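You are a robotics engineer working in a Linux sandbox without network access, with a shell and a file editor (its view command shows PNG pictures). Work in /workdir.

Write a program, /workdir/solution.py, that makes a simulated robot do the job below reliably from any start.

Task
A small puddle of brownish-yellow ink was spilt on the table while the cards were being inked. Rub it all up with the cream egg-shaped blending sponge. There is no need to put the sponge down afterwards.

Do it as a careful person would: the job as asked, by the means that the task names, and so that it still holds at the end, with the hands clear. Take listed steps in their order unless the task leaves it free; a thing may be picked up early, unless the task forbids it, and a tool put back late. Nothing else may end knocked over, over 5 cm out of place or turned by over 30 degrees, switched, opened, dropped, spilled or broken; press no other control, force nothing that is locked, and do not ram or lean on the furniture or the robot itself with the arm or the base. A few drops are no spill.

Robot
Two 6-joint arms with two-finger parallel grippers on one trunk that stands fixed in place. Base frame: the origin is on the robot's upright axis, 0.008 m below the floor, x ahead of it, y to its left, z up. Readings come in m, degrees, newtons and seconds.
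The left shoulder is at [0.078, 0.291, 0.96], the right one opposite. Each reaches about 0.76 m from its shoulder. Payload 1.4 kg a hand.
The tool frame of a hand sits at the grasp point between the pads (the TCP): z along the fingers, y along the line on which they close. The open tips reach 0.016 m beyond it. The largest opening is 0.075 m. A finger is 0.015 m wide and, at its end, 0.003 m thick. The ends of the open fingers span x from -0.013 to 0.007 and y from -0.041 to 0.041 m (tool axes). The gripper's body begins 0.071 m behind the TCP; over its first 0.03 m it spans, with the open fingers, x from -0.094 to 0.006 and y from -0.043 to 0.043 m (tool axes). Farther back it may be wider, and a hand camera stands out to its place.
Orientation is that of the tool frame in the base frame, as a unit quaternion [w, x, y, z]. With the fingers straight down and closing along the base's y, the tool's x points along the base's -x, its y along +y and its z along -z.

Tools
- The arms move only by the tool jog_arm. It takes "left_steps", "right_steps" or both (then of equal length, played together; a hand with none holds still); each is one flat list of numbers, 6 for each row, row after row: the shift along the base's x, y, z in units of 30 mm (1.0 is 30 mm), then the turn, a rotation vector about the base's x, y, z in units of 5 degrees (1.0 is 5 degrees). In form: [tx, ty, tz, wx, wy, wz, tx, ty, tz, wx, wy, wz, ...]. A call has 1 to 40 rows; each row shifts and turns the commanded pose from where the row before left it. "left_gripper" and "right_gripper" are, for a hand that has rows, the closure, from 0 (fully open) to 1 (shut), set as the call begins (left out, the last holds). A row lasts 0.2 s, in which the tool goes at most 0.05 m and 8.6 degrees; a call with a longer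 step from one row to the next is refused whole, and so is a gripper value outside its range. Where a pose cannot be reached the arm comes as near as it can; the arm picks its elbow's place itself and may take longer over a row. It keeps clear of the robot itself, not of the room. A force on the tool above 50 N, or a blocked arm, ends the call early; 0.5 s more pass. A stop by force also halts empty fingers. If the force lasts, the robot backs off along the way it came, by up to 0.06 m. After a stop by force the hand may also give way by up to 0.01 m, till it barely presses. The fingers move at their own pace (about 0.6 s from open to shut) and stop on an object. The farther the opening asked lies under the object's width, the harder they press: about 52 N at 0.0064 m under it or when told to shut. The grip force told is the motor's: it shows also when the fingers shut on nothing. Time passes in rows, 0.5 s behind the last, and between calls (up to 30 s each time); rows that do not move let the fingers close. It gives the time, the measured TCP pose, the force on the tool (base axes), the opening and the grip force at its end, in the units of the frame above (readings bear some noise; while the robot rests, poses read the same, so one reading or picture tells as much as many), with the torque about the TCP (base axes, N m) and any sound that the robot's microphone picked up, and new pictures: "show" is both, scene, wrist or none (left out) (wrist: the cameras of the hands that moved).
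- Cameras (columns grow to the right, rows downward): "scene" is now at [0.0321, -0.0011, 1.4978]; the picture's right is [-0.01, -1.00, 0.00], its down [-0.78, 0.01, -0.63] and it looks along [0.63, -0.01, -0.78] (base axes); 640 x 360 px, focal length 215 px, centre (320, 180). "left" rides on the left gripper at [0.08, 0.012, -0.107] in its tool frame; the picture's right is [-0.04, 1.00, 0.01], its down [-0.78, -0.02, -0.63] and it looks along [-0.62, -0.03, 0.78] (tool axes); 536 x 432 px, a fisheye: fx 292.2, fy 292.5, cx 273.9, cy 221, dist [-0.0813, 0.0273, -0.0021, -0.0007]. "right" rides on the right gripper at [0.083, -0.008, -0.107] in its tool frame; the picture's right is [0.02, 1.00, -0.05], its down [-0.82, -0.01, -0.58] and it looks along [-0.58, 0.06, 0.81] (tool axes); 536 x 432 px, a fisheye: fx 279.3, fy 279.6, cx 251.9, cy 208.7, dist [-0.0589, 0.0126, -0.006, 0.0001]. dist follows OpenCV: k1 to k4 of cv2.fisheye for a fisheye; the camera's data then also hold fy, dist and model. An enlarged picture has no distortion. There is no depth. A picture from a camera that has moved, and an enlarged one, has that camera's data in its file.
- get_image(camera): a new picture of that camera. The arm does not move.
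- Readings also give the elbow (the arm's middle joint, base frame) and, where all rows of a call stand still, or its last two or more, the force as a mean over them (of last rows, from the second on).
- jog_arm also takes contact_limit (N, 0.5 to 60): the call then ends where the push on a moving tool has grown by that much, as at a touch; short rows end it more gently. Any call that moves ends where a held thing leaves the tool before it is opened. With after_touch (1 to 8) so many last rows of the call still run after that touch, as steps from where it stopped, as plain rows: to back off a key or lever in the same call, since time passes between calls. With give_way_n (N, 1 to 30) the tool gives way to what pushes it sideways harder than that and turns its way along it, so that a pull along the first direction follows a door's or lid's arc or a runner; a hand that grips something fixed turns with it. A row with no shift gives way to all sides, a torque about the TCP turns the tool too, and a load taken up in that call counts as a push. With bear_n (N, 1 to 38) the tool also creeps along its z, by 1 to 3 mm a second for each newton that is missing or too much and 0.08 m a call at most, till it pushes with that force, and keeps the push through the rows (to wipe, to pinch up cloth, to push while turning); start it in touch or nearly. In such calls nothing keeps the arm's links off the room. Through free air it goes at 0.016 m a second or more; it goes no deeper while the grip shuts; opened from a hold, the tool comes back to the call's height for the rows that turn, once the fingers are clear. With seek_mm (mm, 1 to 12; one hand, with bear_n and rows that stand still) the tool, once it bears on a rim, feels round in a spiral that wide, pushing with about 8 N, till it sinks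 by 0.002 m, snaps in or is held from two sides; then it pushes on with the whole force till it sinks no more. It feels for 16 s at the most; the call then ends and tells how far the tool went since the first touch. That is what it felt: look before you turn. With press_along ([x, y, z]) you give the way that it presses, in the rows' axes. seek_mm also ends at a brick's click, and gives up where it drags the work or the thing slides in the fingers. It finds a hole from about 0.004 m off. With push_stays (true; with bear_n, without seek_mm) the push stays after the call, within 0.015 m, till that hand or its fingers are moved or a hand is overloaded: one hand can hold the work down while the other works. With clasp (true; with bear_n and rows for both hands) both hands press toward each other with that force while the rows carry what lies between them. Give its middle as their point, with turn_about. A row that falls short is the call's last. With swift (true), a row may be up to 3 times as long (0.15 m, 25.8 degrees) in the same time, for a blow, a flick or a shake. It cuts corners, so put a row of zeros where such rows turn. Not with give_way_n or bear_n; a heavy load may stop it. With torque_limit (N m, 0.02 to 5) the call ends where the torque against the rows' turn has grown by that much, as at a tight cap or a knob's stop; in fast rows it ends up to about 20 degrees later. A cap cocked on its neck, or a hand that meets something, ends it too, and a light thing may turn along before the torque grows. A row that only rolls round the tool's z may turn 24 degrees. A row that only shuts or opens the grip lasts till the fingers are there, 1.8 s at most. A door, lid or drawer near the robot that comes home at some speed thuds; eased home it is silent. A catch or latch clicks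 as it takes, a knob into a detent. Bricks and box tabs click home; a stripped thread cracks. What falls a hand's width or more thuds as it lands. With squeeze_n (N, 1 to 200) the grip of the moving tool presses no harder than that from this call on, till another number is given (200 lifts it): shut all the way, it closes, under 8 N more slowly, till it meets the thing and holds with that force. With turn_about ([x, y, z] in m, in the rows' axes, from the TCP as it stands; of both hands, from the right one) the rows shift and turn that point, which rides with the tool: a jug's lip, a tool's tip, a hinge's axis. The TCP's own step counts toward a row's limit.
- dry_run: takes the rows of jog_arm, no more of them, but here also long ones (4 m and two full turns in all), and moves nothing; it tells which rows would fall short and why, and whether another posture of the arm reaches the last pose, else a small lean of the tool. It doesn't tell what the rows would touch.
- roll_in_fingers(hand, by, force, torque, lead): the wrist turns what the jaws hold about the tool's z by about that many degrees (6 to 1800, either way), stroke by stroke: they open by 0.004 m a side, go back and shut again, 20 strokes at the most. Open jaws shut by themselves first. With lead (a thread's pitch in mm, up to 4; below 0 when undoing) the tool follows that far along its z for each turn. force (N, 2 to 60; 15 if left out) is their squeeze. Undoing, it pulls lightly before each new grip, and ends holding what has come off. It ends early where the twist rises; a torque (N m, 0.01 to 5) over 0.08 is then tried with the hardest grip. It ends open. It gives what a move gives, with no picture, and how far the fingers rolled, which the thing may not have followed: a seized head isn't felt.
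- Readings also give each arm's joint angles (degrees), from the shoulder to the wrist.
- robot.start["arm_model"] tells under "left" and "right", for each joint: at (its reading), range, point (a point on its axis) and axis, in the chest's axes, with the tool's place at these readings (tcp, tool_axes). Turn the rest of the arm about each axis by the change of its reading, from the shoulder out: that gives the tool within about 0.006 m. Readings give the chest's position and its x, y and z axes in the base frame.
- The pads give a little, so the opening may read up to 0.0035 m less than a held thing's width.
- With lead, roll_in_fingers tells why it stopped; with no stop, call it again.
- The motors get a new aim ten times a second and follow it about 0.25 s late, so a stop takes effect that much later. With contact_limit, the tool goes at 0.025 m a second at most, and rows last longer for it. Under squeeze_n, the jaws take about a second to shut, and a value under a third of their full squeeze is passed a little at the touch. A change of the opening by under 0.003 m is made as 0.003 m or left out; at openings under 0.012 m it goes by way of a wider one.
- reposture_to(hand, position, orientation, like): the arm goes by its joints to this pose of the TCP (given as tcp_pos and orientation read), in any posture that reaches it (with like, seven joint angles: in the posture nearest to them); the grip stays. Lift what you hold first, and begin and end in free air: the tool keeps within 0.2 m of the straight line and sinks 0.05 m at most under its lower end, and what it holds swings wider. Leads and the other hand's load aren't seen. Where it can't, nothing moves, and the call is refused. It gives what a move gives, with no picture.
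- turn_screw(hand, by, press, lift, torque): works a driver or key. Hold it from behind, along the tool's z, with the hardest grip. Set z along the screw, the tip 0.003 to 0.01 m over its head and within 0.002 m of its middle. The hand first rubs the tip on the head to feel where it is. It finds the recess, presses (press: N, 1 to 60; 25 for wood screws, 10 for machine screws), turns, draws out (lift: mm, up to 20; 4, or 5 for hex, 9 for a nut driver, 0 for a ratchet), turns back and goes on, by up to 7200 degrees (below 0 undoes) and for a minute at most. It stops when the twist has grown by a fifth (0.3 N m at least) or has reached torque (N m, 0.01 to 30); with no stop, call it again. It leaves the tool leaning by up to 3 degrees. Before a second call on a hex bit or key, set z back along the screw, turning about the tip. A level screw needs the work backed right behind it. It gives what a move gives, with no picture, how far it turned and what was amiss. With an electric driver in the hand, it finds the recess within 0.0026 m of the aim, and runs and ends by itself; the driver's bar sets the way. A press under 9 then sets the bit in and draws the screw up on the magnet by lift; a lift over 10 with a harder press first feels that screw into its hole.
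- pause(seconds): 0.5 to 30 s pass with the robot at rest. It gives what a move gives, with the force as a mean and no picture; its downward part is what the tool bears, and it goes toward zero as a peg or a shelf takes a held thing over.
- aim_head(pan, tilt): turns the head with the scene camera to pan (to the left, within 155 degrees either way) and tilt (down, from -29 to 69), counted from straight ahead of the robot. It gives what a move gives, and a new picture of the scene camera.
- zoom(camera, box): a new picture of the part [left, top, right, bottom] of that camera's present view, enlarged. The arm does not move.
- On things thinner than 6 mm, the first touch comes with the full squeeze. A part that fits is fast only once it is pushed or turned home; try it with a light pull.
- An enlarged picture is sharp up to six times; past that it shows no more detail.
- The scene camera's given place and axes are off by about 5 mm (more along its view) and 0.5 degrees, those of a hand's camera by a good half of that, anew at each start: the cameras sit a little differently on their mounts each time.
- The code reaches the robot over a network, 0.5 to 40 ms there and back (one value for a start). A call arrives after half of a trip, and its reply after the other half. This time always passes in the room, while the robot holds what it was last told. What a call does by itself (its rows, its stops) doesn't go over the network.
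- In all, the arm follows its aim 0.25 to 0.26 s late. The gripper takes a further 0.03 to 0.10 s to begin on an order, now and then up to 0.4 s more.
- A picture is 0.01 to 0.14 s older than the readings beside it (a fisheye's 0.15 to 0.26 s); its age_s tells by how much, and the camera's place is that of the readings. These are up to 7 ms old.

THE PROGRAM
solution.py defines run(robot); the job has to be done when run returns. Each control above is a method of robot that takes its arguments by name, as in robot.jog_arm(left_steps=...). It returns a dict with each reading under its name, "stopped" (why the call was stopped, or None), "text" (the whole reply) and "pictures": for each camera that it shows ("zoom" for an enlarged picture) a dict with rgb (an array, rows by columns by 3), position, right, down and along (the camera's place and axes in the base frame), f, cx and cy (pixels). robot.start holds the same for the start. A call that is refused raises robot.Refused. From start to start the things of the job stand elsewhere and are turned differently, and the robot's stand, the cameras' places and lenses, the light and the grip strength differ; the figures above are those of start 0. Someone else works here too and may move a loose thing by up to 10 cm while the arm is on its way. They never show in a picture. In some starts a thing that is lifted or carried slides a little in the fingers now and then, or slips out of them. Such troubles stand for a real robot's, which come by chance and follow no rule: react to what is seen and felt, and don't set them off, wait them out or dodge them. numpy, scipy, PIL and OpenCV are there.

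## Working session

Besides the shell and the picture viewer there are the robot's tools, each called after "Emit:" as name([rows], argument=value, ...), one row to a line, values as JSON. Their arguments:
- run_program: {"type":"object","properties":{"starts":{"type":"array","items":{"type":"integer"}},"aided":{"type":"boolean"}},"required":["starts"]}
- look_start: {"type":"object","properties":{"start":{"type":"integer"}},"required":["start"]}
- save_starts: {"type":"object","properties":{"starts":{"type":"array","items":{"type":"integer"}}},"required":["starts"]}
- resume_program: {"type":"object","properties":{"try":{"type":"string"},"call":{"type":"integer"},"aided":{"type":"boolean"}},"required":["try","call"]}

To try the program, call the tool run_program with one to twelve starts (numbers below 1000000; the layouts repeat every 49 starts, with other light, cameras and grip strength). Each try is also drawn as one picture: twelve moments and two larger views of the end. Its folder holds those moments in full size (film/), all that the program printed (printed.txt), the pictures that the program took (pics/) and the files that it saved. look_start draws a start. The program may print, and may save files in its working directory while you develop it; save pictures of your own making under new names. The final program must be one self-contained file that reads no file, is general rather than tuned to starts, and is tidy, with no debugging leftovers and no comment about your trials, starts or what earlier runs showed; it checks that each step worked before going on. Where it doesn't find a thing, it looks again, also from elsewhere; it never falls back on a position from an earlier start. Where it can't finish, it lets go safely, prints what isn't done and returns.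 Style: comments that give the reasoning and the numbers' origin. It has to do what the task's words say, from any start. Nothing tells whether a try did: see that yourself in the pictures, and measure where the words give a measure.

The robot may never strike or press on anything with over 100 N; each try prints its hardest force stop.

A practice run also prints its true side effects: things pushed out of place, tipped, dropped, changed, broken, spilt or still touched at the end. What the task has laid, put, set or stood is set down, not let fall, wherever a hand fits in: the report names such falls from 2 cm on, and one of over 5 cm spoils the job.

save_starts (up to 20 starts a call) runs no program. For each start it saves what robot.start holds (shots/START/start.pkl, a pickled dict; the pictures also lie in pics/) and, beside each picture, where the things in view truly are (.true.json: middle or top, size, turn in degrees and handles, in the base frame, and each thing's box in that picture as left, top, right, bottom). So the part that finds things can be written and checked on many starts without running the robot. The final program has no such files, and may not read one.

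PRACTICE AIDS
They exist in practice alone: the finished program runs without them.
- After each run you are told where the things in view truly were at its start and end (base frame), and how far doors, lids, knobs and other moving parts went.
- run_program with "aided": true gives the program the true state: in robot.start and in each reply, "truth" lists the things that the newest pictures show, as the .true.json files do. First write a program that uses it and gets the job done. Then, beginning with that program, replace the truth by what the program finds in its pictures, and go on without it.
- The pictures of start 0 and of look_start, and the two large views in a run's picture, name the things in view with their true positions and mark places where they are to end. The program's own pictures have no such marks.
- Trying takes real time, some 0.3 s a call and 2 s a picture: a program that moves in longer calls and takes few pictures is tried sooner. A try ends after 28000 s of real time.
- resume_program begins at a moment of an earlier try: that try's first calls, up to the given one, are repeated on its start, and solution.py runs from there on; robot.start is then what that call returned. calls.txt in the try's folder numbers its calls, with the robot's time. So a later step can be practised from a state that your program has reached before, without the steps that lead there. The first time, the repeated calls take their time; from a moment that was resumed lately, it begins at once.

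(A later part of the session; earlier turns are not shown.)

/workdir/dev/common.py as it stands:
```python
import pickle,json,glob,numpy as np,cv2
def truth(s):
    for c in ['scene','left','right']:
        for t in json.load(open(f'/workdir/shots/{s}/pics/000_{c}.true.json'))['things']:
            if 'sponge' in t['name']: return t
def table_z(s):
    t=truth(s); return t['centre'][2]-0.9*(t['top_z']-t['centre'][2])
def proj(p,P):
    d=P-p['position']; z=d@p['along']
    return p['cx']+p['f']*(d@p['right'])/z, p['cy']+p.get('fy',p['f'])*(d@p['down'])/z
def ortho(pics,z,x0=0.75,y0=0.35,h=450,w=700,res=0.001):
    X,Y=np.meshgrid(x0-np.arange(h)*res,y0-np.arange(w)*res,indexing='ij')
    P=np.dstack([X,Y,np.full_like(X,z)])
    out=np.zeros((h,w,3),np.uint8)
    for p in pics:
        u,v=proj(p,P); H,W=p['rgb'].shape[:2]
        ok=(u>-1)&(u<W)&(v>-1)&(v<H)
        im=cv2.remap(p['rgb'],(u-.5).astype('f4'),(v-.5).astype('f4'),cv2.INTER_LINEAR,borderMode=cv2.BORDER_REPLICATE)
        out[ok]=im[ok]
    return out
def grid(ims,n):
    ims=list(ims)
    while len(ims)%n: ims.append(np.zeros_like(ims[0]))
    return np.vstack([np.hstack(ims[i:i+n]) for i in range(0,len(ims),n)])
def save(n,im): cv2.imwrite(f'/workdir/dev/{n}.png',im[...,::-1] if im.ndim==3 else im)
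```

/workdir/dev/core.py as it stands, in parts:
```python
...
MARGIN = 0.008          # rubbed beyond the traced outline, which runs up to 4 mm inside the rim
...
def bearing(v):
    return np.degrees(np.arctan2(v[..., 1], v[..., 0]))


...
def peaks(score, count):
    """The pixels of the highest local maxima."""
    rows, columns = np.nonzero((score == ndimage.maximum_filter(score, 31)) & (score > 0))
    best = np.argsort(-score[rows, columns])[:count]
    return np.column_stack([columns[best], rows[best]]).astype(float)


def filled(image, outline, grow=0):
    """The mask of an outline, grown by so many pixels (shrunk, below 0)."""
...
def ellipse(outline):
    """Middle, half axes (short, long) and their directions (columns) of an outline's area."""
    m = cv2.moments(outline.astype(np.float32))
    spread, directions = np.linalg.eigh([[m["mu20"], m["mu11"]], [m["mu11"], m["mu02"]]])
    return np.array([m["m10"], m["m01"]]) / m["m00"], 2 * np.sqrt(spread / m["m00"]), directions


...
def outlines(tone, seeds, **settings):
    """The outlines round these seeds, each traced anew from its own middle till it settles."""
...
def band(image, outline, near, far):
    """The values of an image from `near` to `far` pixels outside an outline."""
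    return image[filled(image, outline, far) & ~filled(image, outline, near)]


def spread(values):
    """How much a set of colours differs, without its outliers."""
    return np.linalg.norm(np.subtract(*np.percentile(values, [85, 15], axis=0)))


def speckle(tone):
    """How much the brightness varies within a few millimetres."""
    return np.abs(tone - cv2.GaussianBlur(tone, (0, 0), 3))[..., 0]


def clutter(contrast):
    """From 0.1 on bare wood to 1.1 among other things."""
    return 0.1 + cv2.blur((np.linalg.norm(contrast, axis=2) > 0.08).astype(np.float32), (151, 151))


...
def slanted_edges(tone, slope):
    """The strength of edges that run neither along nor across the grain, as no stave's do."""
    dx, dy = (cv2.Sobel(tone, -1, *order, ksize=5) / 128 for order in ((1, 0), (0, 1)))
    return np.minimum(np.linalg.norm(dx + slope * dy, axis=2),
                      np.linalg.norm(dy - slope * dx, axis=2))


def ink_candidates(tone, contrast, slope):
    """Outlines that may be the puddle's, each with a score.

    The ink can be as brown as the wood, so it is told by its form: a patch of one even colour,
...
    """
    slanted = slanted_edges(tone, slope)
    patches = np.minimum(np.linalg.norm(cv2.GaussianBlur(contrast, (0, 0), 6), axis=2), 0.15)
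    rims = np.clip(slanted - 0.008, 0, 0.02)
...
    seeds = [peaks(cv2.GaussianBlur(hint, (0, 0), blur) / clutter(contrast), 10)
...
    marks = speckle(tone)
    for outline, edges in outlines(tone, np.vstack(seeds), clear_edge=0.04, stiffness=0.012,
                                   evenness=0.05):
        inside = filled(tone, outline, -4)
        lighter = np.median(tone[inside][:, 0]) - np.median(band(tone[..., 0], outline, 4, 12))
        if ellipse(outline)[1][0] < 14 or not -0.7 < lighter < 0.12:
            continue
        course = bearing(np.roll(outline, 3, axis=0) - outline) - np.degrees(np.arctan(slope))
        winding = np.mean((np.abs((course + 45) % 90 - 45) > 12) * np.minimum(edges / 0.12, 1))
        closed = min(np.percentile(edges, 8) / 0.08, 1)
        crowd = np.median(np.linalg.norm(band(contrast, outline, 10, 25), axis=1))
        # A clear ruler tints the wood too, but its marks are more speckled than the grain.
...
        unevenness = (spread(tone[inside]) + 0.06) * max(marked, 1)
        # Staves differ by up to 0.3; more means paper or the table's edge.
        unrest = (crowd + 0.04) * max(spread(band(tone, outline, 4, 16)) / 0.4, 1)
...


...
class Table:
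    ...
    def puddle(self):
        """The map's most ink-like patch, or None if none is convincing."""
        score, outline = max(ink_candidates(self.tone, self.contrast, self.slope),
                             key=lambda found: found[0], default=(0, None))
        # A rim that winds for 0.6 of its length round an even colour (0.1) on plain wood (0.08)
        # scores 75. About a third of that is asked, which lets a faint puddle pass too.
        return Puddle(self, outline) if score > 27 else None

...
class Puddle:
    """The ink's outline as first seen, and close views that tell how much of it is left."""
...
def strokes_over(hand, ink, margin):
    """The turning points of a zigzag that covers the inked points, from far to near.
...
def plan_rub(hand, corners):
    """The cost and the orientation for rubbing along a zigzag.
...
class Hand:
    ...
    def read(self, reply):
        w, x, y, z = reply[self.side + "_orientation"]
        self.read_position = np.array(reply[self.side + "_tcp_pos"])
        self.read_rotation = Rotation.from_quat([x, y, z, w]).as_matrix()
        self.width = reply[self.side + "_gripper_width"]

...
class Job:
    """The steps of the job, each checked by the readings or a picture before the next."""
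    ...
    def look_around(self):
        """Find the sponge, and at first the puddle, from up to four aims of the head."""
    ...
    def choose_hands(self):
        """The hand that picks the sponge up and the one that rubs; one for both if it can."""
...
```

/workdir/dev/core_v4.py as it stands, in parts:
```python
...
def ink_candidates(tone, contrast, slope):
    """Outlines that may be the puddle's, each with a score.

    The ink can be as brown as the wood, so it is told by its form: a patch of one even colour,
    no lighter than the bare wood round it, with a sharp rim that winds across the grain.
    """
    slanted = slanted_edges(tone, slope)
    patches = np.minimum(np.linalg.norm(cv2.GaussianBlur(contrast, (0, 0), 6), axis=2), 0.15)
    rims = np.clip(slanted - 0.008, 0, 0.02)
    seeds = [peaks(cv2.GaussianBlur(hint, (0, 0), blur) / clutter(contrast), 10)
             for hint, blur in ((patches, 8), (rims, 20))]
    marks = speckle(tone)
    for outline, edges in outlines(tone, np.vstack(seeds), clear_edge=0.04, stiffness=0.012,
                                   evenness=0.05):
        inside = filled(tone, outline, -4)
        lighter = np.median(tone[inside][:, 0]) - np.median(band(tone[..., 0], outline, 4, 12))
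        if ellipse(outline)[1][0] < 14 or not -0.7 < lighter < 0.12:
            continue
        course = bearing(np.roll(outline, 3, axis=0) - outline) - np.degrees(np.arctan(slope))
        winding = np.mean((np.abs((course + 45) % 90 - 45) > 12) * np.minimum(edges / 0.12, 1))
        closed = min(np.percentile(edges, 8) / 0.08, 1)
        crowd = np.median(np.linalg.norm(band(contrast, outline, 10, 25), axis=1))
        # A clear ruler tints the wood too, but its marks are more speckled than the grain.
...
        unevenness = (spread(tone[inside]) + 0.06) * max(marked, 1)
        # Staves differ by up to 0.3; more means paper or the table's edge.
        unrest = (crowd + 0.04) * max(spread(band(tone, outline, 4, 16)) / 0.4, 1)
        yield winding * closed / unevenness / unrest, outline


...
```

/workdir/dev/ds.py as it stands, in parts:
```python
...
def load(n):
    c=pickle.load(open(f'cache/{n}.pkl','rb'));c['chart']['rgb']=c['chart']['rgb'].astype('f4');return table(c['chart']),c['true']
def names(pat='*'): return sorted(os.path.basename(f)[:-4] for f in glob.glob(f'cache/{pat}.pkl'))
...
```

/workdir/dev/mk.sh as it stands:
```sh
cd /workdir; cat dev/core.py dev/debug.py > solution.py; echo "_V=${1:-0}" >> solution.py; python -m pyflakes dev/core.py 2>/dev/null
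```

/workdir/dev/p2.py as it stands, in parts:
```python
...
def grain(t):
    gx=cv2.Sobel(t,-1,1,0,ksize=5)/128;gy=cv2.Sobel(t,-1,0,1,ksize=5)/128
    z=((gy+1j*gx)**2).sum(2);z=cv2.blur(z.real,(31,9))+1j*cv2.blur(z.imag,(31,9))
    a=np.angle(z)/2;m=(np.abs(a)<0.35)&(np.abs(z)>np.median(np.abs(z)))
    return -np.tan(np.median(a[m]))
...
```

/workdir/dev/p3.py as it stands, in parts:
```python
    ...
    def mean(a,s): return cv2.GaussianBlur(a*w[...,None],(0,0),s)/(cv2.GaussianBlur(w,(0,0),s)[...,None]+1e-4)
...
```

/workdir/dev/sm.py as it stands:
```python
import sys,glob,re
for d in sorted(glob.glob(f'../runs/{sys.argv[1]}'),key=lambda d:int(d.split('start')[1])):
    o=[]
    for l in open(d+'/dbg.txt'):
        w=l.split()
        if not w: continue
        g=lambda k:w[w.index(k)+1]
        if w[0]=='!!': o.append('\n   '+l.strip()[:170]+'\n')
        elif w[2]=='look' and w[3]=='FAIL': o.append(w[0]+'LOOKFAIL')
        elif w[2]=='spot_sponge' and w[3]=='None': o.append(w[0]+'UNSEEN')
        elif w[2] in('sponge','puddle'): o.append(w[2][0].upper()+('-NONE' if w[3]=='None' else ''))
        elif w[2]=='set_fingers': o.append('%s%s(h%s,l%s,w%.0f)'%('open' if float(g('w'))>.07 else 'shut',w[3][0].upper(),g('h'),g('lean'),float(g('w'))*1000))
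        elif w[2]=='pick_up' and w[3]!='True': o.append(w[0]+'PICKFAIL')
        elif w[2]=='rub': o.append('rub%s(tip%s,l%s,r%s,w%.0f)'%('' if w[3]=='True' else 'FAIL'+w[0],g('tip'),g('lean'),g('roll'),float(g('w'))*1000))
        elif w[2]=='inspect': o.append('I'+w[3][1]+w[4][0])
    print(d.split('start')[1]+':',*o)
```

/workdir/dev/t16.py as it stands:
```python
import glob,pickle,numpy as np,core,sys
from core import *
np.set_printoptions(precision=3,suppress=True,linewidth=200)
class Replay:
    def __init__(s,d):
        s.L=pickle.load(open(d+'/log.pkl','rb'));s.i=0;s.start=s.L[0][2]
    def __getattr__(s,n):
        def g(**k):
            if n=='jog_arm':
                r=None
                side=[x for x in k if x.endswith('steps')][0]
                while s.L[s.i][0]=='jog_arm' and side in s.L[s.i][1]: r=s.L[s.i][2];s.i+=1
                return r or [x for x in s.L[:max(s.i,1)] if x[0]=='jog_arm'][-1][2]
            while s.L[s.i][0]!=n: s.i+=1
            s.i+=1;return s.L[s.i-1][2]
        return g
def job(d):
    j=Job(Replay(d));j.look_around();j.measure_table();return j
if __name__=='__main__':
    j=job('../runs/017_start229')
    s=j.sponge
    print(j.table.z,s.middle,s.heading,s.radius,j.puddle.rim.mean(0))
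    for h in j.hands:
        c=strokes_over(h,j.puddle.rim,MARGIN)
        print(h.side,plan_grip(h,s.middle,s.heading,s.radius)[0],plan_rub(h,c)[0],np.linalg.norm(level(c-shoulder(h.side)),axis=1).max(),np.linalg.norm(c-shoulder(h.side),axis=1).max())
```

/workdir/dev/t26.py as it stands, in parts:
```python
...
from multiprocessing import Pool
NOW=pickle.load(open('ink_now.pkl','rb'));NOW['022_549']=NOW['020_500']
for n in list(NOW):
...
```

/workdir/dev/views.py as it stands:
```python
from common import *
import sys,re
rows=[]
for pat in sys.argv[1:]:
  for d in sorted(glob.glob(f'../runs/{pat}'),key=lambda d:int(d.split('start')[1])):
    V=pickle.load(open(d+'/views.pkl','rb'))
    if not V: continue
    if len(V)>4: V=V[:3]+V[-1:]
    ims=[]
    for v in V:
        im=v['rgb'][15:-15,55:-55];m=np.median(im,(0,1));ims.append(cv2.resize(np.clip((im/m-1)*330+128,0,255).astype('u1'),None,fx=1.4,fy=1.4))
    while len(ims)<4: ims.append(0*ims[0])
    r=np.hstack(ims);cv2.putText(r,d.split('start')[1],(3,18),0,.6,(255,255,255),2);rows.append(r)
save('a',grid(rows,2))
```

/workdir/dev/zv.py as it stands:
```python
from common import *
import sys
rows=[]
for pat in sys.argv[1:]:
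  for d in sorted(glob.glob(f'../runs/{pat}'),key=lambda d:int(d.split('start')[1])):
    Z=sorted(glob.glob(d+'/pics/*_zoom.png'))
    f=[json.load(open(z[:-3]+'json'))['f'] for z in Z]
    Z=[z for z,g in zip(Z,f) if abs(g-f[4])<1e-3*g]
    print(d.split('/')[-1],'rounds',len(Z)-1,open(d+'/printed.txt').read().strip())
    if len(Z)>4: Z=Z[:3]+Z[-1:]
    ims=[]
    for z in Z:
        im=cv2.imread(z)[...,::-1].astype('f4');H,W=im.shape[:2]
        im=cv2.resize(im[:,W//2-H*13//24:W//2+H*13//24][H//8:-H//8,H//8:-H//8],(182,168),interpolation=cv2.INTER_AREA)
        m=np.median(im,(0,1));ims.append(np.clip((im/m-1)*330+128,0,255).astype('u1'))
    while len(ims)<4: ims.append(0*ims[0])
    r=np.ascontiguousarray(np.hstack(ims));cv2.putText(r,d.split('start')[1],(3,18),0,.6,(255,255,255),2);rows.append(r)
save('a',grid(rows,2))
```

```bash
cd /workdir && cp dev/core.py dev/core_v4.py && python - <<'E'
p='dev/core.py';s=open(p).read()
def rep(a,b):
    global s
    assert s.count(a)==1,a
    s=s.replace(a,b)
rep('''    no lighter than the bare wood round it, with a sharp rim that winds across the grain.
''','''    no lighter than the bare wood round it, with a glinting rim that winds across the grain.
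''')
rep('''    seeds = [peaks(cv2.GaussianBlur(hint, (0, 0), blur) / clutter(contrast), 10)
             for hint, blur in ((patches, 8), (rims, 20))]
''','''    glints = cv2.morphologyEx(tone[..., 0], cv2.MORPH_TOPHAT, np.ones((1, 9)))  # grain is longer
    # Things stand out from the wood far more than faint ink does, and would draw all seeds.
    bare = ndimage.maximum_filter(np.abs(cv2.GaussianBlur(contrast[..., 0], (0, 0), 3)), 31) < 0.3
    hints = ((patches, 8), (rims, 20), (rims * bare, 20), ((glints > 0.06) * bare * 1.0, 22))
    seeds = [peaks(cv2.GaussianBlur(hint, (0, 0), blur) / clutter(contrast), 10)
             for hint, blur in hints]
''')
rep('''        yield winding * closed / unevenness / unrest, outline
''','''        # A wet rim's glints are ten times as strong as the brightest specks of the grain.
        shine = band(glints, outline, -4, 4).max() / np.percentile(band(glints, outline, 10, 25), 99)
        yield winding * closed * np.clip(shine / 10, 0.3, 1) / unevenness / unrest, outline
''')
open(p,'w').write(s)
E
cd dev; cat > t28.py <<'E'
import ds,sys,time
from common import *
from core import *
from multiprocessing import Pool
NOW=pickle.load(open('ink_now.pkl','rb'));NOW['022_549']=NOW['020_500']
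for n in list(NOW):
    if n[:3] in('013','015'): NOW['f12'+n[3:]]=NOW['f06'+n[3:]]=NOW[n]
def f(n):
    t,_=ds.load(n);C=sorted(ink_candidates(t.tone,t.contrast,t.slope),key=lambda c:-c[0]);B=filled(t.tone,NOW.get(n,C[0][1]))
    iou=[(lambda A:(A&B).sum()/(A|B).sum())(filled(t.tone,o)) for _,o in C]
    def crop(o,s):
        u,v=o.mean(0).astype(int);im=t.chart['rgb'];im=np.ascontiguousarray(np.clip((im/np.median(im[max(v-50,0):v+50,max(u-50,0):u+50],(0,1))-1)*300+128,0,255).astype('u1'))
        for q in o.round().astype(int)[::2]: im[q[1],q[0]]=(0,255,0)
        im=cv2.getRectSubPix(im,(110,110),(int(u),int(v)));cv2.putText(im,'%s %d'%(n,s),(1,10),0,.35,(255,255,255),1);return im
    r=next((c for c,i in zip(C,iou) if i<.1),(0,C[0][1]))
    return n,max([c[0] for c,i in zip(C,iou) if i>.5]+[0]),r[0],iou[0],crop(*C[0][::-1]),crop(*r[::-1])
with Pool(2) as p: R=p.map(f,ds.names(sys.argv[1]))
for grp in ('0','f12','f06'):
    X=[r for r in R if r[0].startswith(grp)]
    print(grp,len(X),'true',[(x[0],int(x[1]),int(x[2])) for x in sorted(X,key=lambda x:x[1])[:6]],'rival',sorted(int(x[2]) for x in X)[-5:],'iou',np.sort([x[3] for x in X])[:5].round(2))
save('a',grid([x[4] for x in sorted([r for r in R if r[0][0]=='0'],key=lambda x:x[1])[:10]+sorted(R,key=lambda x:x[3])[:10]]+[x[5] for x in sorted([r for r in R if r[0][0]=='0'],key=lambda x:-x[2])[:10]],10))
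E
time python t28.py '*'
```

```text
0 134 true [('000_3', 33, 3), ('016_258', 37, 3), ('022_554', 37, 2), ('015_198', 38, 1), ('016_208', 39, 3), ('022_549', 40, 3)] rival [14, 15, 16, 19, 24] iou [0.63 0.93 0.95 0.95 0.96]
f12 24 true [('f12_198', 0, 1), ('f12_224', 22, 3), ('f12_202', 24, 0), ('f12_217', 24, 2), ('f12_121', 26, 4), ('f12_210', 26, 3)] rival [9, 10, 10, 11, 19] iou [0.   0.54 0.82 0.85 0.87]
f06 24 true [('f06_198', 0, 1), ('f06_210', 15, 3), ('f06_207', 17, 10), ('f06_212', 19, 6), ('f06_128', 20, 4), ('f06_217', 22, 2)] rival [9, 10, 10, 11, 19] iou [0.   0.52 0.82 0.84 0.84]
real	1m3.417s
user	2m2.146s
sys	0m2.678s
```

View /workdir/dev/a.png

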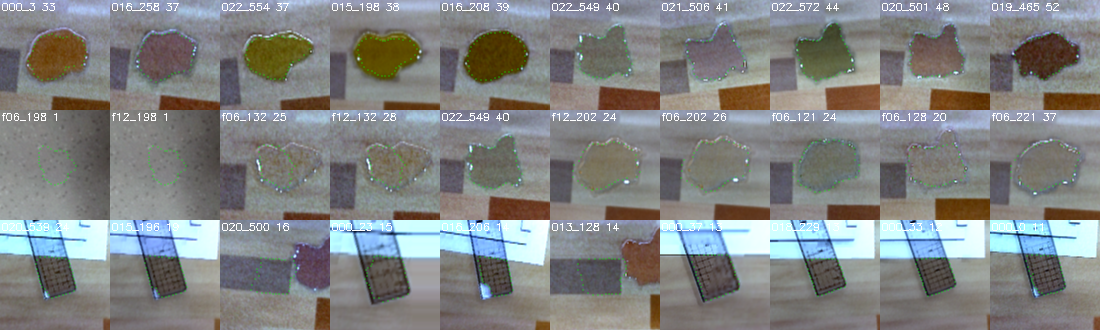

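```bash
cd /workdir/dev && sed -n '/^def ink_candidates/,/^def mean_nearby/p' core.py && cat > t29.py <<'E'
import ds
from common import *
from core import *
NOW=pickle.load(open('ink_now.pkl','rb'));ims=[]
for n,m in (('015_198','015_198'),('f12_198','015_198'),('f06_198','015_198'),('013_132','013_132'),('f12_132','013_132')):
    t,_=ds.load(n);tone=t.tone
    for o,e in outlines(tone,[NOW[m].mean(0)],clear_edge=0.04,stiffness=0.012,evenness=0.05):
        print(n,ellipse(o)[1].round(1),'lighter %.2f'%(np.median(tone[filled(tone,o,-4)][:,0])-np.median(band(tone[...,0],o,4,12))))
for n in ('020_539','015_196','000_23','016_206','018_229'):
    t,_=ds.load(n);mk=speckle(t.tone)
    print(n,[(int(s),round(float(np.median(mk[filled(mk,o,-4)])/(np.median(band(mk,o,10,25))+.001)),1),round(float(np.median(mk[filled(mk,o,-4)])),3)) for s,o in sorted(ink_candidates(t.tone,t.contrast,t.slope),key=lambda c:-c[0]) if 8<s<30][:2])
X=[]
for n in ds.names('0*')[::2]:
    t,_=ds.load(n);mk=speckle(t.tone);X.append(np.median(mk[filled(mk,NOW[n],-4)]))
print(np.percentile(X,[0,50,100]))
E
python t29.py
```

```text
def ink_candidates(tone, contrast, slope):
    """Outlines that may be the puddle's, each with a score.

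    The ink can be as brown as the wood, so it is told by its form: a patch of one even colour,
    no lighter than the bare wood round it, with a glinting rim that winds across the grain.
    """
    slanted = slanted_edges(tone, slope)
    patches = np.minimum(np.linalg.norm(cv2.GaussianBlur(contrast, (0, 0), 6), axis=2), 0.15)
    rims = np.clip(slanted - 0.008, 0, 0.02)
    glints = cv2.morphologyEx(tone[..., 0], cv2.MORPH_TOPHAT, np.ones((1, 9)))  # grain is longer
    # Things stand out from the wood far more than faint ink does, and would draw all seeds.
    bare = ndimage.maximum_filter(np.abs(cv2.GaussianBlur(contrast[..., 0], (0, 0), 3)), 31) < 0.3
    hints = ((patches, 8), (rims, 20), (rims * bare, 20), ((glints > 0.06) * bare * 1.0, 22))
    seeds = [peaks(cv2.GaussianBlur(hint, (0, 0), blur) / clutter(contrast), 10)
             for hint, blur in hints]
    marks = speckle(tone)
    for outline, edges in outlines(tone, np.vstack(seeds), clear_edge=0.04, stiffness=0.012,
                                   evenness=0.05):
        inside = filled(tone, outline, -4)
        lighter = np.median(tone[inside][:, 0]) - np.median(band(tone[..., 0], outline, 4, 12))
        if ellipse(outline)[1][0] < 14 or not -0.7 < lighter < 0.12:
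            continue
        course = bearing(np.roll(outline, 3, axis=0) - outline) - np.degrees(np.arctan(slope))
        winding = np.mean((np.abs((course + 45) % 90 - 45) > 12) * np.minimum(edges / 0.12, 1))
        closed = min(np.percentile(edges, 8) / 0.08, 1)
        crowd = np.median(np.linalg.norm(band(contrast, outline, 10, 25), axis=1))
        # A clear ruler tints the wood too, but its marks are more speckled than the grain.
        marked = np.median(marks[inside]) / (np.median(band(marks, outline, 10, 25)) + 0.001)
        unevenness = (spread(tone[inside]) + 0.06) * max(marked, 1)
        # Staves differ by up to 0.3; more means paper or the table's edge.
        unrest = (crowd + 0.04) * max(spread(band(tone, outline, 4, 16)) / 0.4, 1)
        # A wet rim's glints are ten times as strong as the brightest specks of the grain.
        shine = band(glints, outline, -4, 4).max() / np.percentile(band(glints, outline, 10, 25), 99)
        yield winding * closed * np.clip(shine / 10, 0.3, 1) / unevenness / unrest, outline


def mean_nearby(values, mask, blur):
015_198 [18.3 29.2] lighter -0.16
f12_198 [13.9 16. ] lighter -0.02
f06_198 [13.8 15.7] lighter -0.02
013_132 [19.4 29.7] lighter -0.20
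f12_132 [20.2 28.1] lighter -0.06
020_539 [(24, 1.5, 0.016)]
015_196 [(19, 1.7, 0.016)]
000_23 [(15, 1.8, 0.016)]
016_206 [(14, 1.3, 0.015)]
018_229 [(13, 1.5, 0.016), (9, 0.6, 0.005)]
[0.0026598  0.00464392 0.0102582 ]
```

```bash
cd /workdir && python - <<'E'
p='dev/core.py';s=open(p).read()
a=s.index('def ink_candidates(');b=s.index('def mean_nearby')
s=s[:a]+'''def ink_seeds(tone, contrast, slope, glints):
    """Pixels amid tinted patches, slanted edges or glints, from which to trace a puddle."""
    patches = np.minimum(np.linalg.norm(cv2.GaussianBlur(contrast, (0, 0), 6), axis=2), 0.15)
    rims = np.clip(slanted_edges(tone, slope) - 0.008, 0, 0.02)
    # Things stand out far more than faint ink does, so half of the seeds are kept off them.
    bare = ndimage.maximum_filter(np.abs(cv2.GaussianBlur(contrast[..., 0], (0, 0), 3)), 31) < 0.3
    hints = ((patches, 8), (rims, 20), (rims * bare, 20), (1.0 * bare * (glints > 0.06), 22))
    return np.vstack([peaks(cv2.GaussianBlur(hint, (0, 0), blur) / clutter(contrast), 10)
                      for hint, blur in hints])


def ink_candidates(tone, contrast, slope):
    """Outlines that may be the puddle's, each with a score.

    The ink can be as brown as the wood, so it is told by its form: a patch of one even colour,
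    no lighter than the bare wood round it, with a glinting rim that winds across the grain.
    """
    marks = speckle(tone)
    glints = cv2.morphologyEx(tone[..., 0], cv2.MORPH_TOPHAT, np.ones((1, 9)))  # grain is longer
    seeds = ink_seeds(tone, contrast, slope, glints)
    # Asking for an even colour keeps a line off the next stave, but can stop it at a glint.
    traced = (outlines(tone, seeds, clear_edge=0.04, stiffness=0.012, evenness=evenness)
              for evenness in (0.05, 0.0))
    for outline, edges in itertools.chain(*traced):
        inside = filled(tone, outline, -4)
        round_it = filled(tone, outline, 25) & ~filled(tone, outline, 10)
        lighter = np.median(tone[inside][:, 0]) - np.median(band(tone[..., 0], outline, 4, 12))
        # A clear ruler tints the wood too, but it adds marks where ink hides the grain.
        marked = np.median(marks[inside]) > 1.15 * np.median(marks[round_it]) + 0.001
        if marked or ellipse(outline)[1][0] < 14 or not -0.7 < lighter < 0.12:
            continue
        course = bearing(np.roll(outline, 3, axis=0) - outline) - np.degrees(np.arctan(slope))
        winding = np.mean((np.abs((course + 45) % 90 - 45) > 12) * np.minimum(edges / 0.12, 1))
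        closed = min(np.percentile(edges, 8) / 0.08, 1)
        # A wet rim's glints are some eight times as strong as the grain's brightest specks.
        specks = np.percentile(glints[round_it], 99) + 1e-4
        wet = np.clip(band(glints, outline, -4, 4).max() / specks / 8, 0.3, 1)
        unevenness = spread(tone[inside]) + 0.06
        crowd = np.median(np.linalg.norm(contrast[round_it], axis=1))
        # Staves differ by up to 0.3; more means paper or the table's edge.
        unrest = (crowd + 0.04) * max(spread(band(tone, outline, 4, 16)) / 0.4, 1)
        yield winding * closed * wet / unevenness / unrest, outline


'''+s[b:]
old='''        # scores 75. About a third of that is asked, which lets a faint puddle pass too.
        return Puddle(self, outline) if score > 27 else None'''
assert old in s
s=s.replace(old,'''        # scores 75. A fifth of that is asked, which lets a faint puddle pass too.
        return Puddle(self, outline) if score > 15 else None''')
open(p,'w').write(s)
E
cd dev; time python t28.py '*'
```

```text
0 134 true [('022_549', 40, 4), ('021_506', 41, 5), ('016_258', 46, 4), ('020_501', 48, 15), ('022_554', 49, 4), ('000_3', 50, 6)] rival [13, 14, 14, 15, 20] iou [0.63 0.84 0.84 0.85 0.87]
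f12 24 true [('f12_202', 24, 10), ('f12_198', 24, 1), ('f12_210', 26, 3), ('f12_128', 26, 5), ('f12_133', 27, 1), ('f12_217', 28, 2)] rival [9, 10, 10, 10, 13] iou [0.69 0.75 0.8  0.81 0.82]
f06 24 true [('f06_210', 15, 3), ('f06_207', 17, 0), ('f06_212', 19, 5), ('f06_128', 21, 5), ('f06_133', 25, 2), ('f06_134', 26, 5)] rival [9, 10, 10, 10, 13] iou [0.71 0.73 0.75 0.78 0.82]
real	1m23.124s
user	2m41.415s
sys	0m2.796s
```

View /workdir/dev/a.png

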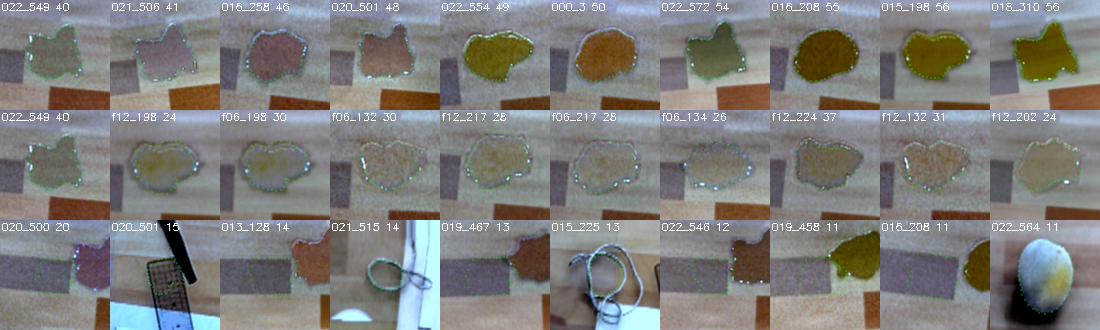

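```bash
cd /workdir/dev && cat > t30.py <<'E'
from t16 import *
from multiprocessing import Pool
def f(d):
    j=Job(Replay(d));j.look_around();a,b=j.choose_hands();dx=0
    while min(plan_rub(h,strokes_over(h,j.puddle.rim+[dx,0,0],MARGIN))[0] for h in j.hands)<np.inf: dx+=.005
    return round(dx*1000),int(d.split('start')[1])%49
with Pool(2) as p: print(sorted(p.map(f,sorted(glob.glob('../runs/02[012]*'))))[:12])
E
python t30.py; python t23.py '0[12][0-29]*' ; awk 'length>100{print FILENAME": "FNR": "length}' core.py; sh mk.sh 0
```

```text
56 head missed [] rival passes [('019_465', np.float64(256.6690239811274))] seed rank max 6
107 hand missed [] rival passes []multiprocessing.pool.RemoteTraceback: 
"""
Traceback (most recent call last):
  File "/workdir/dev/t30.py", line 4, in f
    j=Job(Replay(d));j.look_around();a,b=j.choose_hands();dx=0
                     ~~~~~~~~~~~~~^^
  File "/workdir/dev/core.py", line 987, in look_around
    self.measure_table()
    ~~~~~~~~~~~~~~~~~~^^
  File "/workdir/dev/core.py", line 1000, in measure_table
    hand.look(learn_height=True)
    ~~~~~~~~~^^^^^^^^^^^^^^^^^^^
  File "/workdir/dev/core.py", line 936, in look
    picture = self.robot.get_image(camera=self.side)["pictures"][self.side]
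              ~~~~~~~~~~~~~~~~~~~~^^^^^^^^^^^^^^^^^^
  File "/workdir/dev/t16.py", line 14, in g
    while s.L[s.i][0]!=n: s.i+=1
          ~~~^^^^^
IndexError: list index out of range
"""

The above exception was the direct cause of the following exception:

Traceback (most recent call last):
  File "/workdir/dev/t30.py", line 7, in <module>
    with Pool(2) as p: print(sorted(p.map(f,sorted(glob.glob('../runs/02[012]*'))))[:12])
                                    ~~~~~^^^^^^^^^^^^^^^^^^^^^^^^^^^^^^^^^^^^^^^^^
IndexError: list index out of range
```

Emit:
run_program(starts=[549,506,501,511,542,229], aided=true)

```text
start 549: the program ran to its end; ended at 262 s after 100 calls; force stops 0; side effects: none; picture: runs/023_start549/film.png
truly, at the start (base frame, m): egg-shaped blending sponge middle [0.544, -0.088, 0.827]; hello stamp middle [0.547, -0.562, 0.821], turned -108.0 degrees; grey powdered gift tag middle [0.5, -0.644, 0.809], turned -41.0 degrees; thanks stamp middle [0.616, -0.484, 0.821], turned -88.0 degrees; brown powdered gift tag middle [0.581, -0.618, 0.809], turned -77.0 degrees
truly, at the end (base frame, m): egg-shaped blending sponge middle [0.471, 0.241, 0.827]; hello stamp middle [0.547, -0.562, 0.821], turned -108.0 degrees; grey powdered gift tag middle [0.5, -0.644, 0.809], turned -41.0 degrees; thanks stamp middle [0.616, -0.484, 0.821], turned -88.0 degrees; brown powdered gift tag middle [0.581, -0.618, 0.809], turned -77.0 degrees
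truly, parts that move: tweezers arm turns from 3 (shut) to 0 (open) degrees: 2.6 at the start, 2.6 to 2.6 on the way, 2.6 at the end

start 506: the program ran to its end; ended at 301 s after 118 calls; force stops 0; side effects: none; picture: runs/023_start506/film.png
truly, at the start (base frame, m): egg-shaped blending sponge middle [0.641, -0.092, 0.835]; hello stamp middle [0.671, -0.493, 0.829], turned -119.0 degrees
truly, at the end (base frame, m): egg-shaped blending sponge middle [0.536, 0.293, 0.835]
truly, parts that move: tweezers arm turns from 3 (shut) to 0 (open) degrees: 2.6 at the start, 2.6 to 2.6 on the way, 2.6 at the end

start 501: the program ran to its end; ended at 296 s after 125 calls; force stops 0; side effects: none; picture: runs/023_start501/film.png
truly, at the start (base frame, m): egg-shaped blending sponge middle [0.525, -0.111, 0.841]
truly, at the end (base frame, m): egg-shaped blending sponge middle [0.458, -0.144, 0.841]; hello stamp middle [0.586, -0.611, 0.835], turned -121.0 degrees

start 511: the program ran to its end; ended at 269 s after 116 calls; force stops 0; side effects: none; picture: runs/023_start511/film.png
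truly, at the start (base frame, m): egg-shaped blending sponge middle [0.545, -0.053, 0.934]
truly, at the end (base frame, m): egg-shaped blending sponge middle [0.649, 0.248, 0.934]

start 542: the program ran to its end; ended at 316 s after 140 calls; force stops 0; side effects: none; picture: runs/023_start542/film.png
truly, at the start (base frame, m): egg-shaped blending sponge middle [0.574, -0.117, 0.932]
truly, at the end (base frame, m): egg-shaped blending sponge middle [0.643, 0.255, 0.932]

start 229: the program ran to its end; ended at 300 s after 119 calls; force stops 0; side effects: none; picture: runs/023_start229/film.png
truly, at the start (base frame, m): egg-shaped blending sponge middle [0.587, -0.083, 0.834]; hello stamp middle [0.663, -0.471, 0.828], turned -127.0 degrees
truly, at the end (base frame, m): egg-shaped blending sponge middle [0.516, 0.313, 0.834]
truly, parts that move: tweezers arm turns from 3 (shut) to 0 (open) degrees: 2.6 at the start, 2.6 to 2.6 on the way, 2.6 at the end
```

```bash
cd /workdir/dev && python sm.py '023*' | sed -E 's/\(h[^)]*\)//g'; python views.py '023*'; sed -i "s#sorted(glob.glob('../runs/02\[012\]\*'))#[d for d in glob.glob('../runs/02[012]*') if '549' not in d]#" t30.py; python t30.py 2>&1 | tail -1
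```

```text
229: P S shutR openR shutL rub(tip8.0,l12,r82,w7) IFT rub(tip7.4,l12,r82,w7) IFT rub(tip7.9,l12,r82,w7) IFF openL
501: P S shutR rub(tip4.6,l31,r-7,w7) IFT rub(tip4.8,l31,r-7,w7) IFT rub(tip5.3,l31,r-7,w7) IFF openR
506: P S shutR openR shutL rub(tip-0.3,l24,r-5,w6) IFT rub(tip-0.4,l24,r-5,w6) IFT rub(tip-0.4,l24,r-5,w6) IFF openL
511: P S shutL rub(tip-5.6,l47,r82,w8) IFT rub(tip-3.3,l48,r82,w8) IFT rub(tip-3.5,l47,r82,w8) IFF openL
542: P S shutR openR shutL rub(tip3.7,l46,r96,w7) IFT rub(tip2.5,l46,r95,w7) IFT rub(tip1.9,l46,r96,w7) IFF openL
549: P S shutL rub(tip0.1,l7,r-92,w8) IFT rub(tip2.1,l6,r-92,w8) IFT rub(tip1.7,l7,r-92,w8) IFF openL
[(55, 21), (60, 21), (75, 3), (75, 3), (135, 2), (135, 30), (140, 2), (140, 25), (140, 25), (140, 30), (160, 12), (175, 23)]
```

View /workdir/dev/a.png

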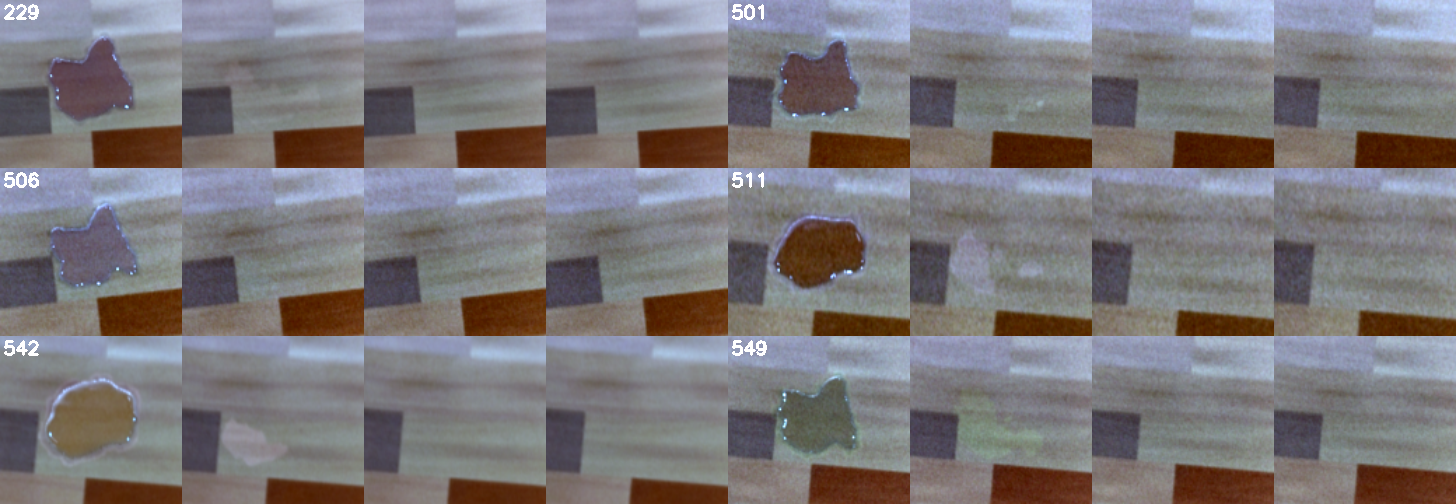

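```bash
cd /workdir && cp dev/core.py dev/core_v5.py && cp dev/core.py solution.py && python -c "import solution" && awk 'length>100{print FILENAME": "FNR": "length}' solution.py; wc -l solution.py; grep -n -i -E 'trial|earlier|open\(|pickle|print' solution.py; tail -48 solution.py
```

```text
1147 solution.py
1147:            print("Not done:", reason)
        # The sponge trails the command by about 20 mm, so turning back takes up twice that.
        return (hand.settle(middle + (self.sponge.radius + 0.004) * UP, rotation, 0.005)
                and hand.holding and hand.bear(np.zeros((8, 3)))
                and hand.drag(corners[0], rotation, 0.0)
                and all(hand.drag(corner, rotation, 0.04) for corner in corners[1:]))

    def aside(self, hand):
        return plan_aside(hand, self.table, self.puddle, self.sponge.radius)

    def clean(self):
        """Rub till no ink stands and a whole round has found nothing more to take up.

        A film of just the wood's colour could go unseen, so the round that takes the puddle
        is followed by at least two more.
        """
        self.look_around()
        hand, margin, rounds = self.fetch_sponge(), MARGIN, 0
        for _ in range(12):     # leaves room for several rounds cut short by a lost sponge
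            if not hand.holding:
                hand = self.fetch_sponge()
            whole_round = self.rub(hand, margin)
            rounds += whole_round
            if not self.carry(hand, *self.aside(hand)):
                self.let_go(hand)
                continue
            standing, lessened = self.puddle.inspect()
            if whole_round and rounds >= 3 and not standing and not lessened:
                return
            if standing and not lessened:       # the sponge misses it: grip anew and rub wider
                margin = 2 * MARGIN
                self.set_down(hand, *self.aside(hand))
        raise Unfinished("some ink may be left on the table")

    def clear_hands(self):
        """Lay a held sponge down where it is, and take both hands away from the table."""
        for hand in self.hands:
            if hand.holding:
                self.set_down(hand, hand.place, hand.rotation)
            hand.park()


def run(robot):
    job = Job(robot)
    for step in (job.clean, job.clear_hands):
        try:
            step()
        except (Unfinished, robot.Refused) as reason:
            print("Not done:", reason)
```

Emit:
run_program(starts=[40,41,42,43,44,45,46,47,48,1013,2019,3014])

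```text
start 40: the program ran to its end; ended at 245 s after 107 calls; force stops 0; side effects: none; picture: runs/024_start40/film.png
truly, at the start (base frame, m): egg-shaped blending sponge middle [0.549, -0.164, 0.956]; black fine-liner pen middle [0.613, 0.598, 0.941], turned -108.0 degrees; hello stamp middle [0.685, -0.546, 0.948], turned -71.0 degrees
truly, at the end (base frame, m): egg-shaped blending sponge middle [0.523, 0.285, 0.955]; black fine-liner pen middle [0.613, 0.598, 0.941], turned -108.0 degrees

start 41: the program ran to its end; ended at 248 s after 91 calls; force stops 0; side effects: none; picture: runs/024_start41/film.png
truly, at the start (base frame, m): egg-shaped blending sponge middle [0.406, -0.096, 0.871]; hello stamp middle [0.59, -0.48, 0.865], turned -73.0 degrees; thanks stamp middle [0.673, -0.478, 0.865], turned -77.0 degrees; foam-taped card layer middle [0.755, -0.294, 0.854], turned -94.0 degrees; clear piercing ruler middle [0.757, -0.303, 0.856], turned -165.0 degrees; black fine-liner pen middle [0.712, 0.489, 0.858], turned -63.0 degrees; brown powdered gift tag middle [0.609, -0.611, 0.853], turned -88.0 degrees; black ink pad lid middle [0.758, -0.5, 0.867], turned -112.0 degrees; black ink pad middle [0.758, -0.5, 0.861], turned -112.0 degrees; fine-liner cap middle [0.761, 0.513, 0.858], turned -63.0 degrees; oblong card blank middle [0.684, 0.621, 0.853], turned -87.0 degrees; grey powdered gift tag middle [0.638, -0.674, 0.853], turned -150.0 degrees; watercolour card middle [0.733, -0.595, 0.853], turned -84.0 degrees
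truly, at the end (base frame, m): egg-shaped blending sponge middle [0.493, 0.287, 0.871]; hello stamp middle [0.59, -0.48, 0.865], turned -73.0 degrees

start 42: the program ran to its end; ended at 271 s after 101 calls; force stops 0; side effects: none; picture: runs/024_start42/film.png
truly, at the start (base frame, m): egg-shaped blending sponge middle [0.457, -0.036, 0.839]
truly, at the end (base frame, m): egg-shaped blending sponge middle [0.463, 0.237, 0.839]; hello stamp middle [0.593, -0.49, 0.833], turned -51.0 degrees; brown powdered gift tag middle [0.588, -0.61, 0.821], turned -92.0 degrees; oblong card blank middle [0.591, 0.573, 0.821], turned -120.0 degrees

start 43: the program ran to its end; ended at 231 s after 98 calls; force stops 0; side effects: none; picture: runs/024_start43/film.png
truly, at the start (base frame, m): egg-shaped blending sponge middle [0.565, -0.035, 0.958]
truly, at the end (base frame, m): egg-shaped blending sponge middle [0.643, 0.327, 0.958]

start 44: the program ran to its end; ended at 265 s after 113 calls; force stops 0; side effects: none; picture: runs/024_start44/film.png
truly, at the start (base frame, m): egg-shaped blending sponge middle [0.536, -0.211, 0.87]; hello stamp middle [0.572, -0.579, 0.864], turned -88.0 degrees; foam-taped card layer middle [0.751, -0.343, 0.853], turned -96.0 degrees; thanks stamp middle [0.637, -0.562, 0.864], turned -95.0 degrees; clear piercing ruler middle [0.752, -0.352, 0.856], turned -167.0 degrees; black fine-liner pen middle [0.712, 0.506, 0.857], turned -93.0 degrees; white twine middle [0.779, -0.205, 0.855]; brown powdered gift tag middle [0.63, -0.626, 0.852], turned -65.0 degrees; grey powdered gift tag middle [0.553, -0.687, 0.852], turned -137.0 degrees;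 oblong card blank middle [0.711, 0.579, 0.852], turned -89.0 degrees; fine-liner cap middle [0.766, 0.502, 0.857], turned -93.0 degrees; black ink pad lid middle [0.735, -0.584, 0.867], turned -87.0 degrees; black ink pad middle [0.735, -0.584, 0.861], turned -87.0 degrees
truly, at the end (base frame, m): egg-shaped blending sponge middle [0.5, 0.241, 0.87]; hello stamp middle [0.572, -0.579, 0.864], turned -88.0 degrees
truly, parts that move: tweezers arm turns from 3 (shut) to 0 (open) degrees: 2.6 at the start, 2.6 to 2.6 on the way, 2.6 at the end

start 45: the program ran to its end; ended at 276 s after 114 calls; force stops 0; side effects: none; picture: runs/024_start45/film.png
truly, at the start (base frame, m): egg-shaped blending sponge middle [0.568, -0.188, 0.877]; hello stamp middle [0.591, -0.503, 0.871], turned -119.0 degrees; foam-taped card layer middle [0.74, -0.354, 0.86], turned -97.0 degrees; clear piercing ruler middle [0.741, -0.363, 0.862], turned -168.0 degrees; thanks stamp middle [0.67, -0.528, 0.871], turned -114.0 degrees; black fine-liner pen middle [0.709, 0.492, 0.864], turned -94.0 degrees; grey powdered gift tag middle [0.553, -0.656, 0.859], turned -102.0 degrees; white twine middle [0.784, -0.233, 0.862]; brown powdered gift tag middle [0.624, -0.63, 0.859], turned -123.0 degrees; oblong card blank middle [0.709, 0.565, 0.859], turned -90.0 degrees; fine-liner cap middle [0.763, 0.488, 0.864], turned -94.0 degrees; black ink pad lid middle [0.738, -0.587, 0.874], turned -101.0 degrees; black ink pad middle [0.738, -0.587, 0.868], turned -101.0 degrees
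truly, at the end (base frame, m): egg-shaped blending sponge middle [0.499, 0.233, 0.877]; hello stamp middle [0.591, -0.503, 0.871], turned -119.0 degrees; grey powdered gift tag middle [0.553, -0.656, 0.859], turned -102.0 degrees
truly, parts that move: tweezers arm turns from 3 (shut) to 0 (open) degrees: 2.6 at the start, 2.6 to 2.6 on the way, 2.6 at the end

start 46: the program ran to its end; ended at 243 s after 95 calls; force stops 0; side effects: none; picture: runs/024_start46/film.png
truly, at the start (base frame, m): egg-shaped blending sponge middle [0.547, -0.017, 0.971]; hello stamp middle [0.585, -0.562, 0.963], turned -58.0 degrees; grey powdered gift tag middle [0.572, -0.699, 0.95], turned -80.0 degrees
truly, at the end (base frame, m): egg-shaped blending sponge middle [0.563, 0.275, 0.97]; hello stamp middle [0.585, -0.562, 0.963], turned -58.0 degrees; grey powdered gift tag middle [0.572, -0.699, 0.95], turned -80.0 degrees

start 47: the program ran to its end; ended at 274 s after 111 calls; force stops 0; side effects: none; picture: runs/024_start47/film.png
truly, at the start (base frame, m): egg-shaped blending sponge middle [0.559, -0.124, 0.963]; hello stamp middle [0.548, -0.7, 0.955], turned -69.0 degrees; black fine-liner pen middle [0.724, 0.401, 0.948], turned -58.0 degrees
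truly, at the end (base frame, m): egg-shaped blending sponge middle [0.501, -0.176, 0.962]; hello stamp middle [0.548, -0.7, 0.955], turned -69.0 degrees

start 48: the program ran to its end; ended at 318 s after 130 calls; force stops 0; side effects: none; picture: runs/024_start48/film.png
truly, at the start (base frame, m): egg-shaped blending sponge middle [0.599, -0.126, 0.836]
truly, at the end (base frame, m): egg-shaped blending sponge middle [0.536, 0.296, 0.836]
truly, parts that move: tweezers arm turns from 3 (shut) to 0 (open) degrees: 2.6 at the start, 2.6 to 2.6 on the way, 2.6 at the end

start 1013: the program ran to its end; ended at 284 s after 117 calls; force stops 0; side effects: none; picture: runs/024_start1013/film.png
truly, at the start (base frame, m): egg-shaped blending sponge middle [0.588, -0.092, 0.896]; hello stamp middle [0.672, -0.507, 0.89], turned -127.0 degrees
truly, at the end (base frame, m): egg-shaped blending sponge middle [0.506, 0.323, 0.896]
truly, parts that move: tweezers arm turns from 3 (shut) to 0 (open) degrees: 2.6 at the start, 2.6 to 2.6 on the way, 2.6 at the end

start 2019: the program ran to its end; ended at 266 s after 103 calls; force stops 0; side effects: none; picture: runs/024_start2019/film.png
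truly, at the start (base frame, m): egg-shaped blending sponge middle [0.544, -0.088, 0.827]; hello stamp middle [0.548, -0.562, 0.821], turned -108.0 degrees; grey powdered gift tag middle [0.5, -0.644, 0.809], turned -41.0 degrees; thanks stamp middle [0.616, -0.484, 0.821], turned -88.0 degrees; brown powdered gift tag middle [0.582, -0.618, 0.809], turned -77.0 degrees
truly, at the end (base frame, m): egg-shaped blending sponge middle [0.47, 0.237, 0.827]; hello stamp middle [0.548, -0.562, 0.821], turned -108.0 degrees; grey powdered gift tag middle [0.5, -0.644, 0.809], turned -41.0 degrees; thanks stamp middle [0.616, -0.484, 0.821], turned -88.0 degrees; brown powdered gift tag middle [0.582, -0.618, 0.809], turned -77.0 degrees
truly, parts that move: tweezers arm turns from 3 (shut) to 0 (open) degrees: 2.6 at the start, 2.6 to 2.6 on the way, 2.6 at the end

start 3014: the program ran to its end; ended at 296 s after 122 calls; force stops 0; side effects: none; picture: runs/024_start3014/film.png
truly, at the start (base frame, m): egg-shaped blending sponge middle [0.662, -0.163, 0.923]
truly, at the end (base frame, m): egg-shaped blending sponge middle [0.573, 0.231, 0.922]; hello stamp middle [0.621, -0.623, 0.916], turned -65.0 degrees
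truly, parts that move: tweezers arm turns from 3 (shut) to 0 (open) degrees: 2.6 at the start, 2.6 to 2.6 on the way, 2.6 at the end
```

```bash
cd /workdir/dev && python zv.py '024*' | tr '\n' ';' && python - <<'E'
from common import *
ims=[]
for d in sorted(glob.glob('../runs/024*'),key=lambda d:int(d.split('start')[1])):
    im=cv2.imread(sorted(glob.glob(d+'/film/*.png'))[-1])[...,::-1];H,W=im.shape[:2]
    im=np.ascontiguousarray(cv2.resize(im[int(H*.12):int(H*.72),int(W*.15):int(W*.85)],(470,227),interpolation=cv2.INTER_AREA));cv2.putText(im,d.split('start')[1],(3,18),0,.6,(255,255,255),2);ims.append(im)
save('b',grid(ims,3))
E
cmp ../solution.py ../runs/024_start40/solution.py && echo same
```

```text
024_start40 rounds 3 ;024_start41 rounds 3 ;024_start42 rounds 3 ;024_start43 rounds 3 ;024_start44 rounds 3 ;024_start45 rounds 3 ;024_start46 rounds 3 ;024_start47 rounds 4 ;024_start48 rounds 3 ;024_start1013 rounds 3 ;024_start2019 rounds 3 ;024_start3014 rounds 3 ;same
```

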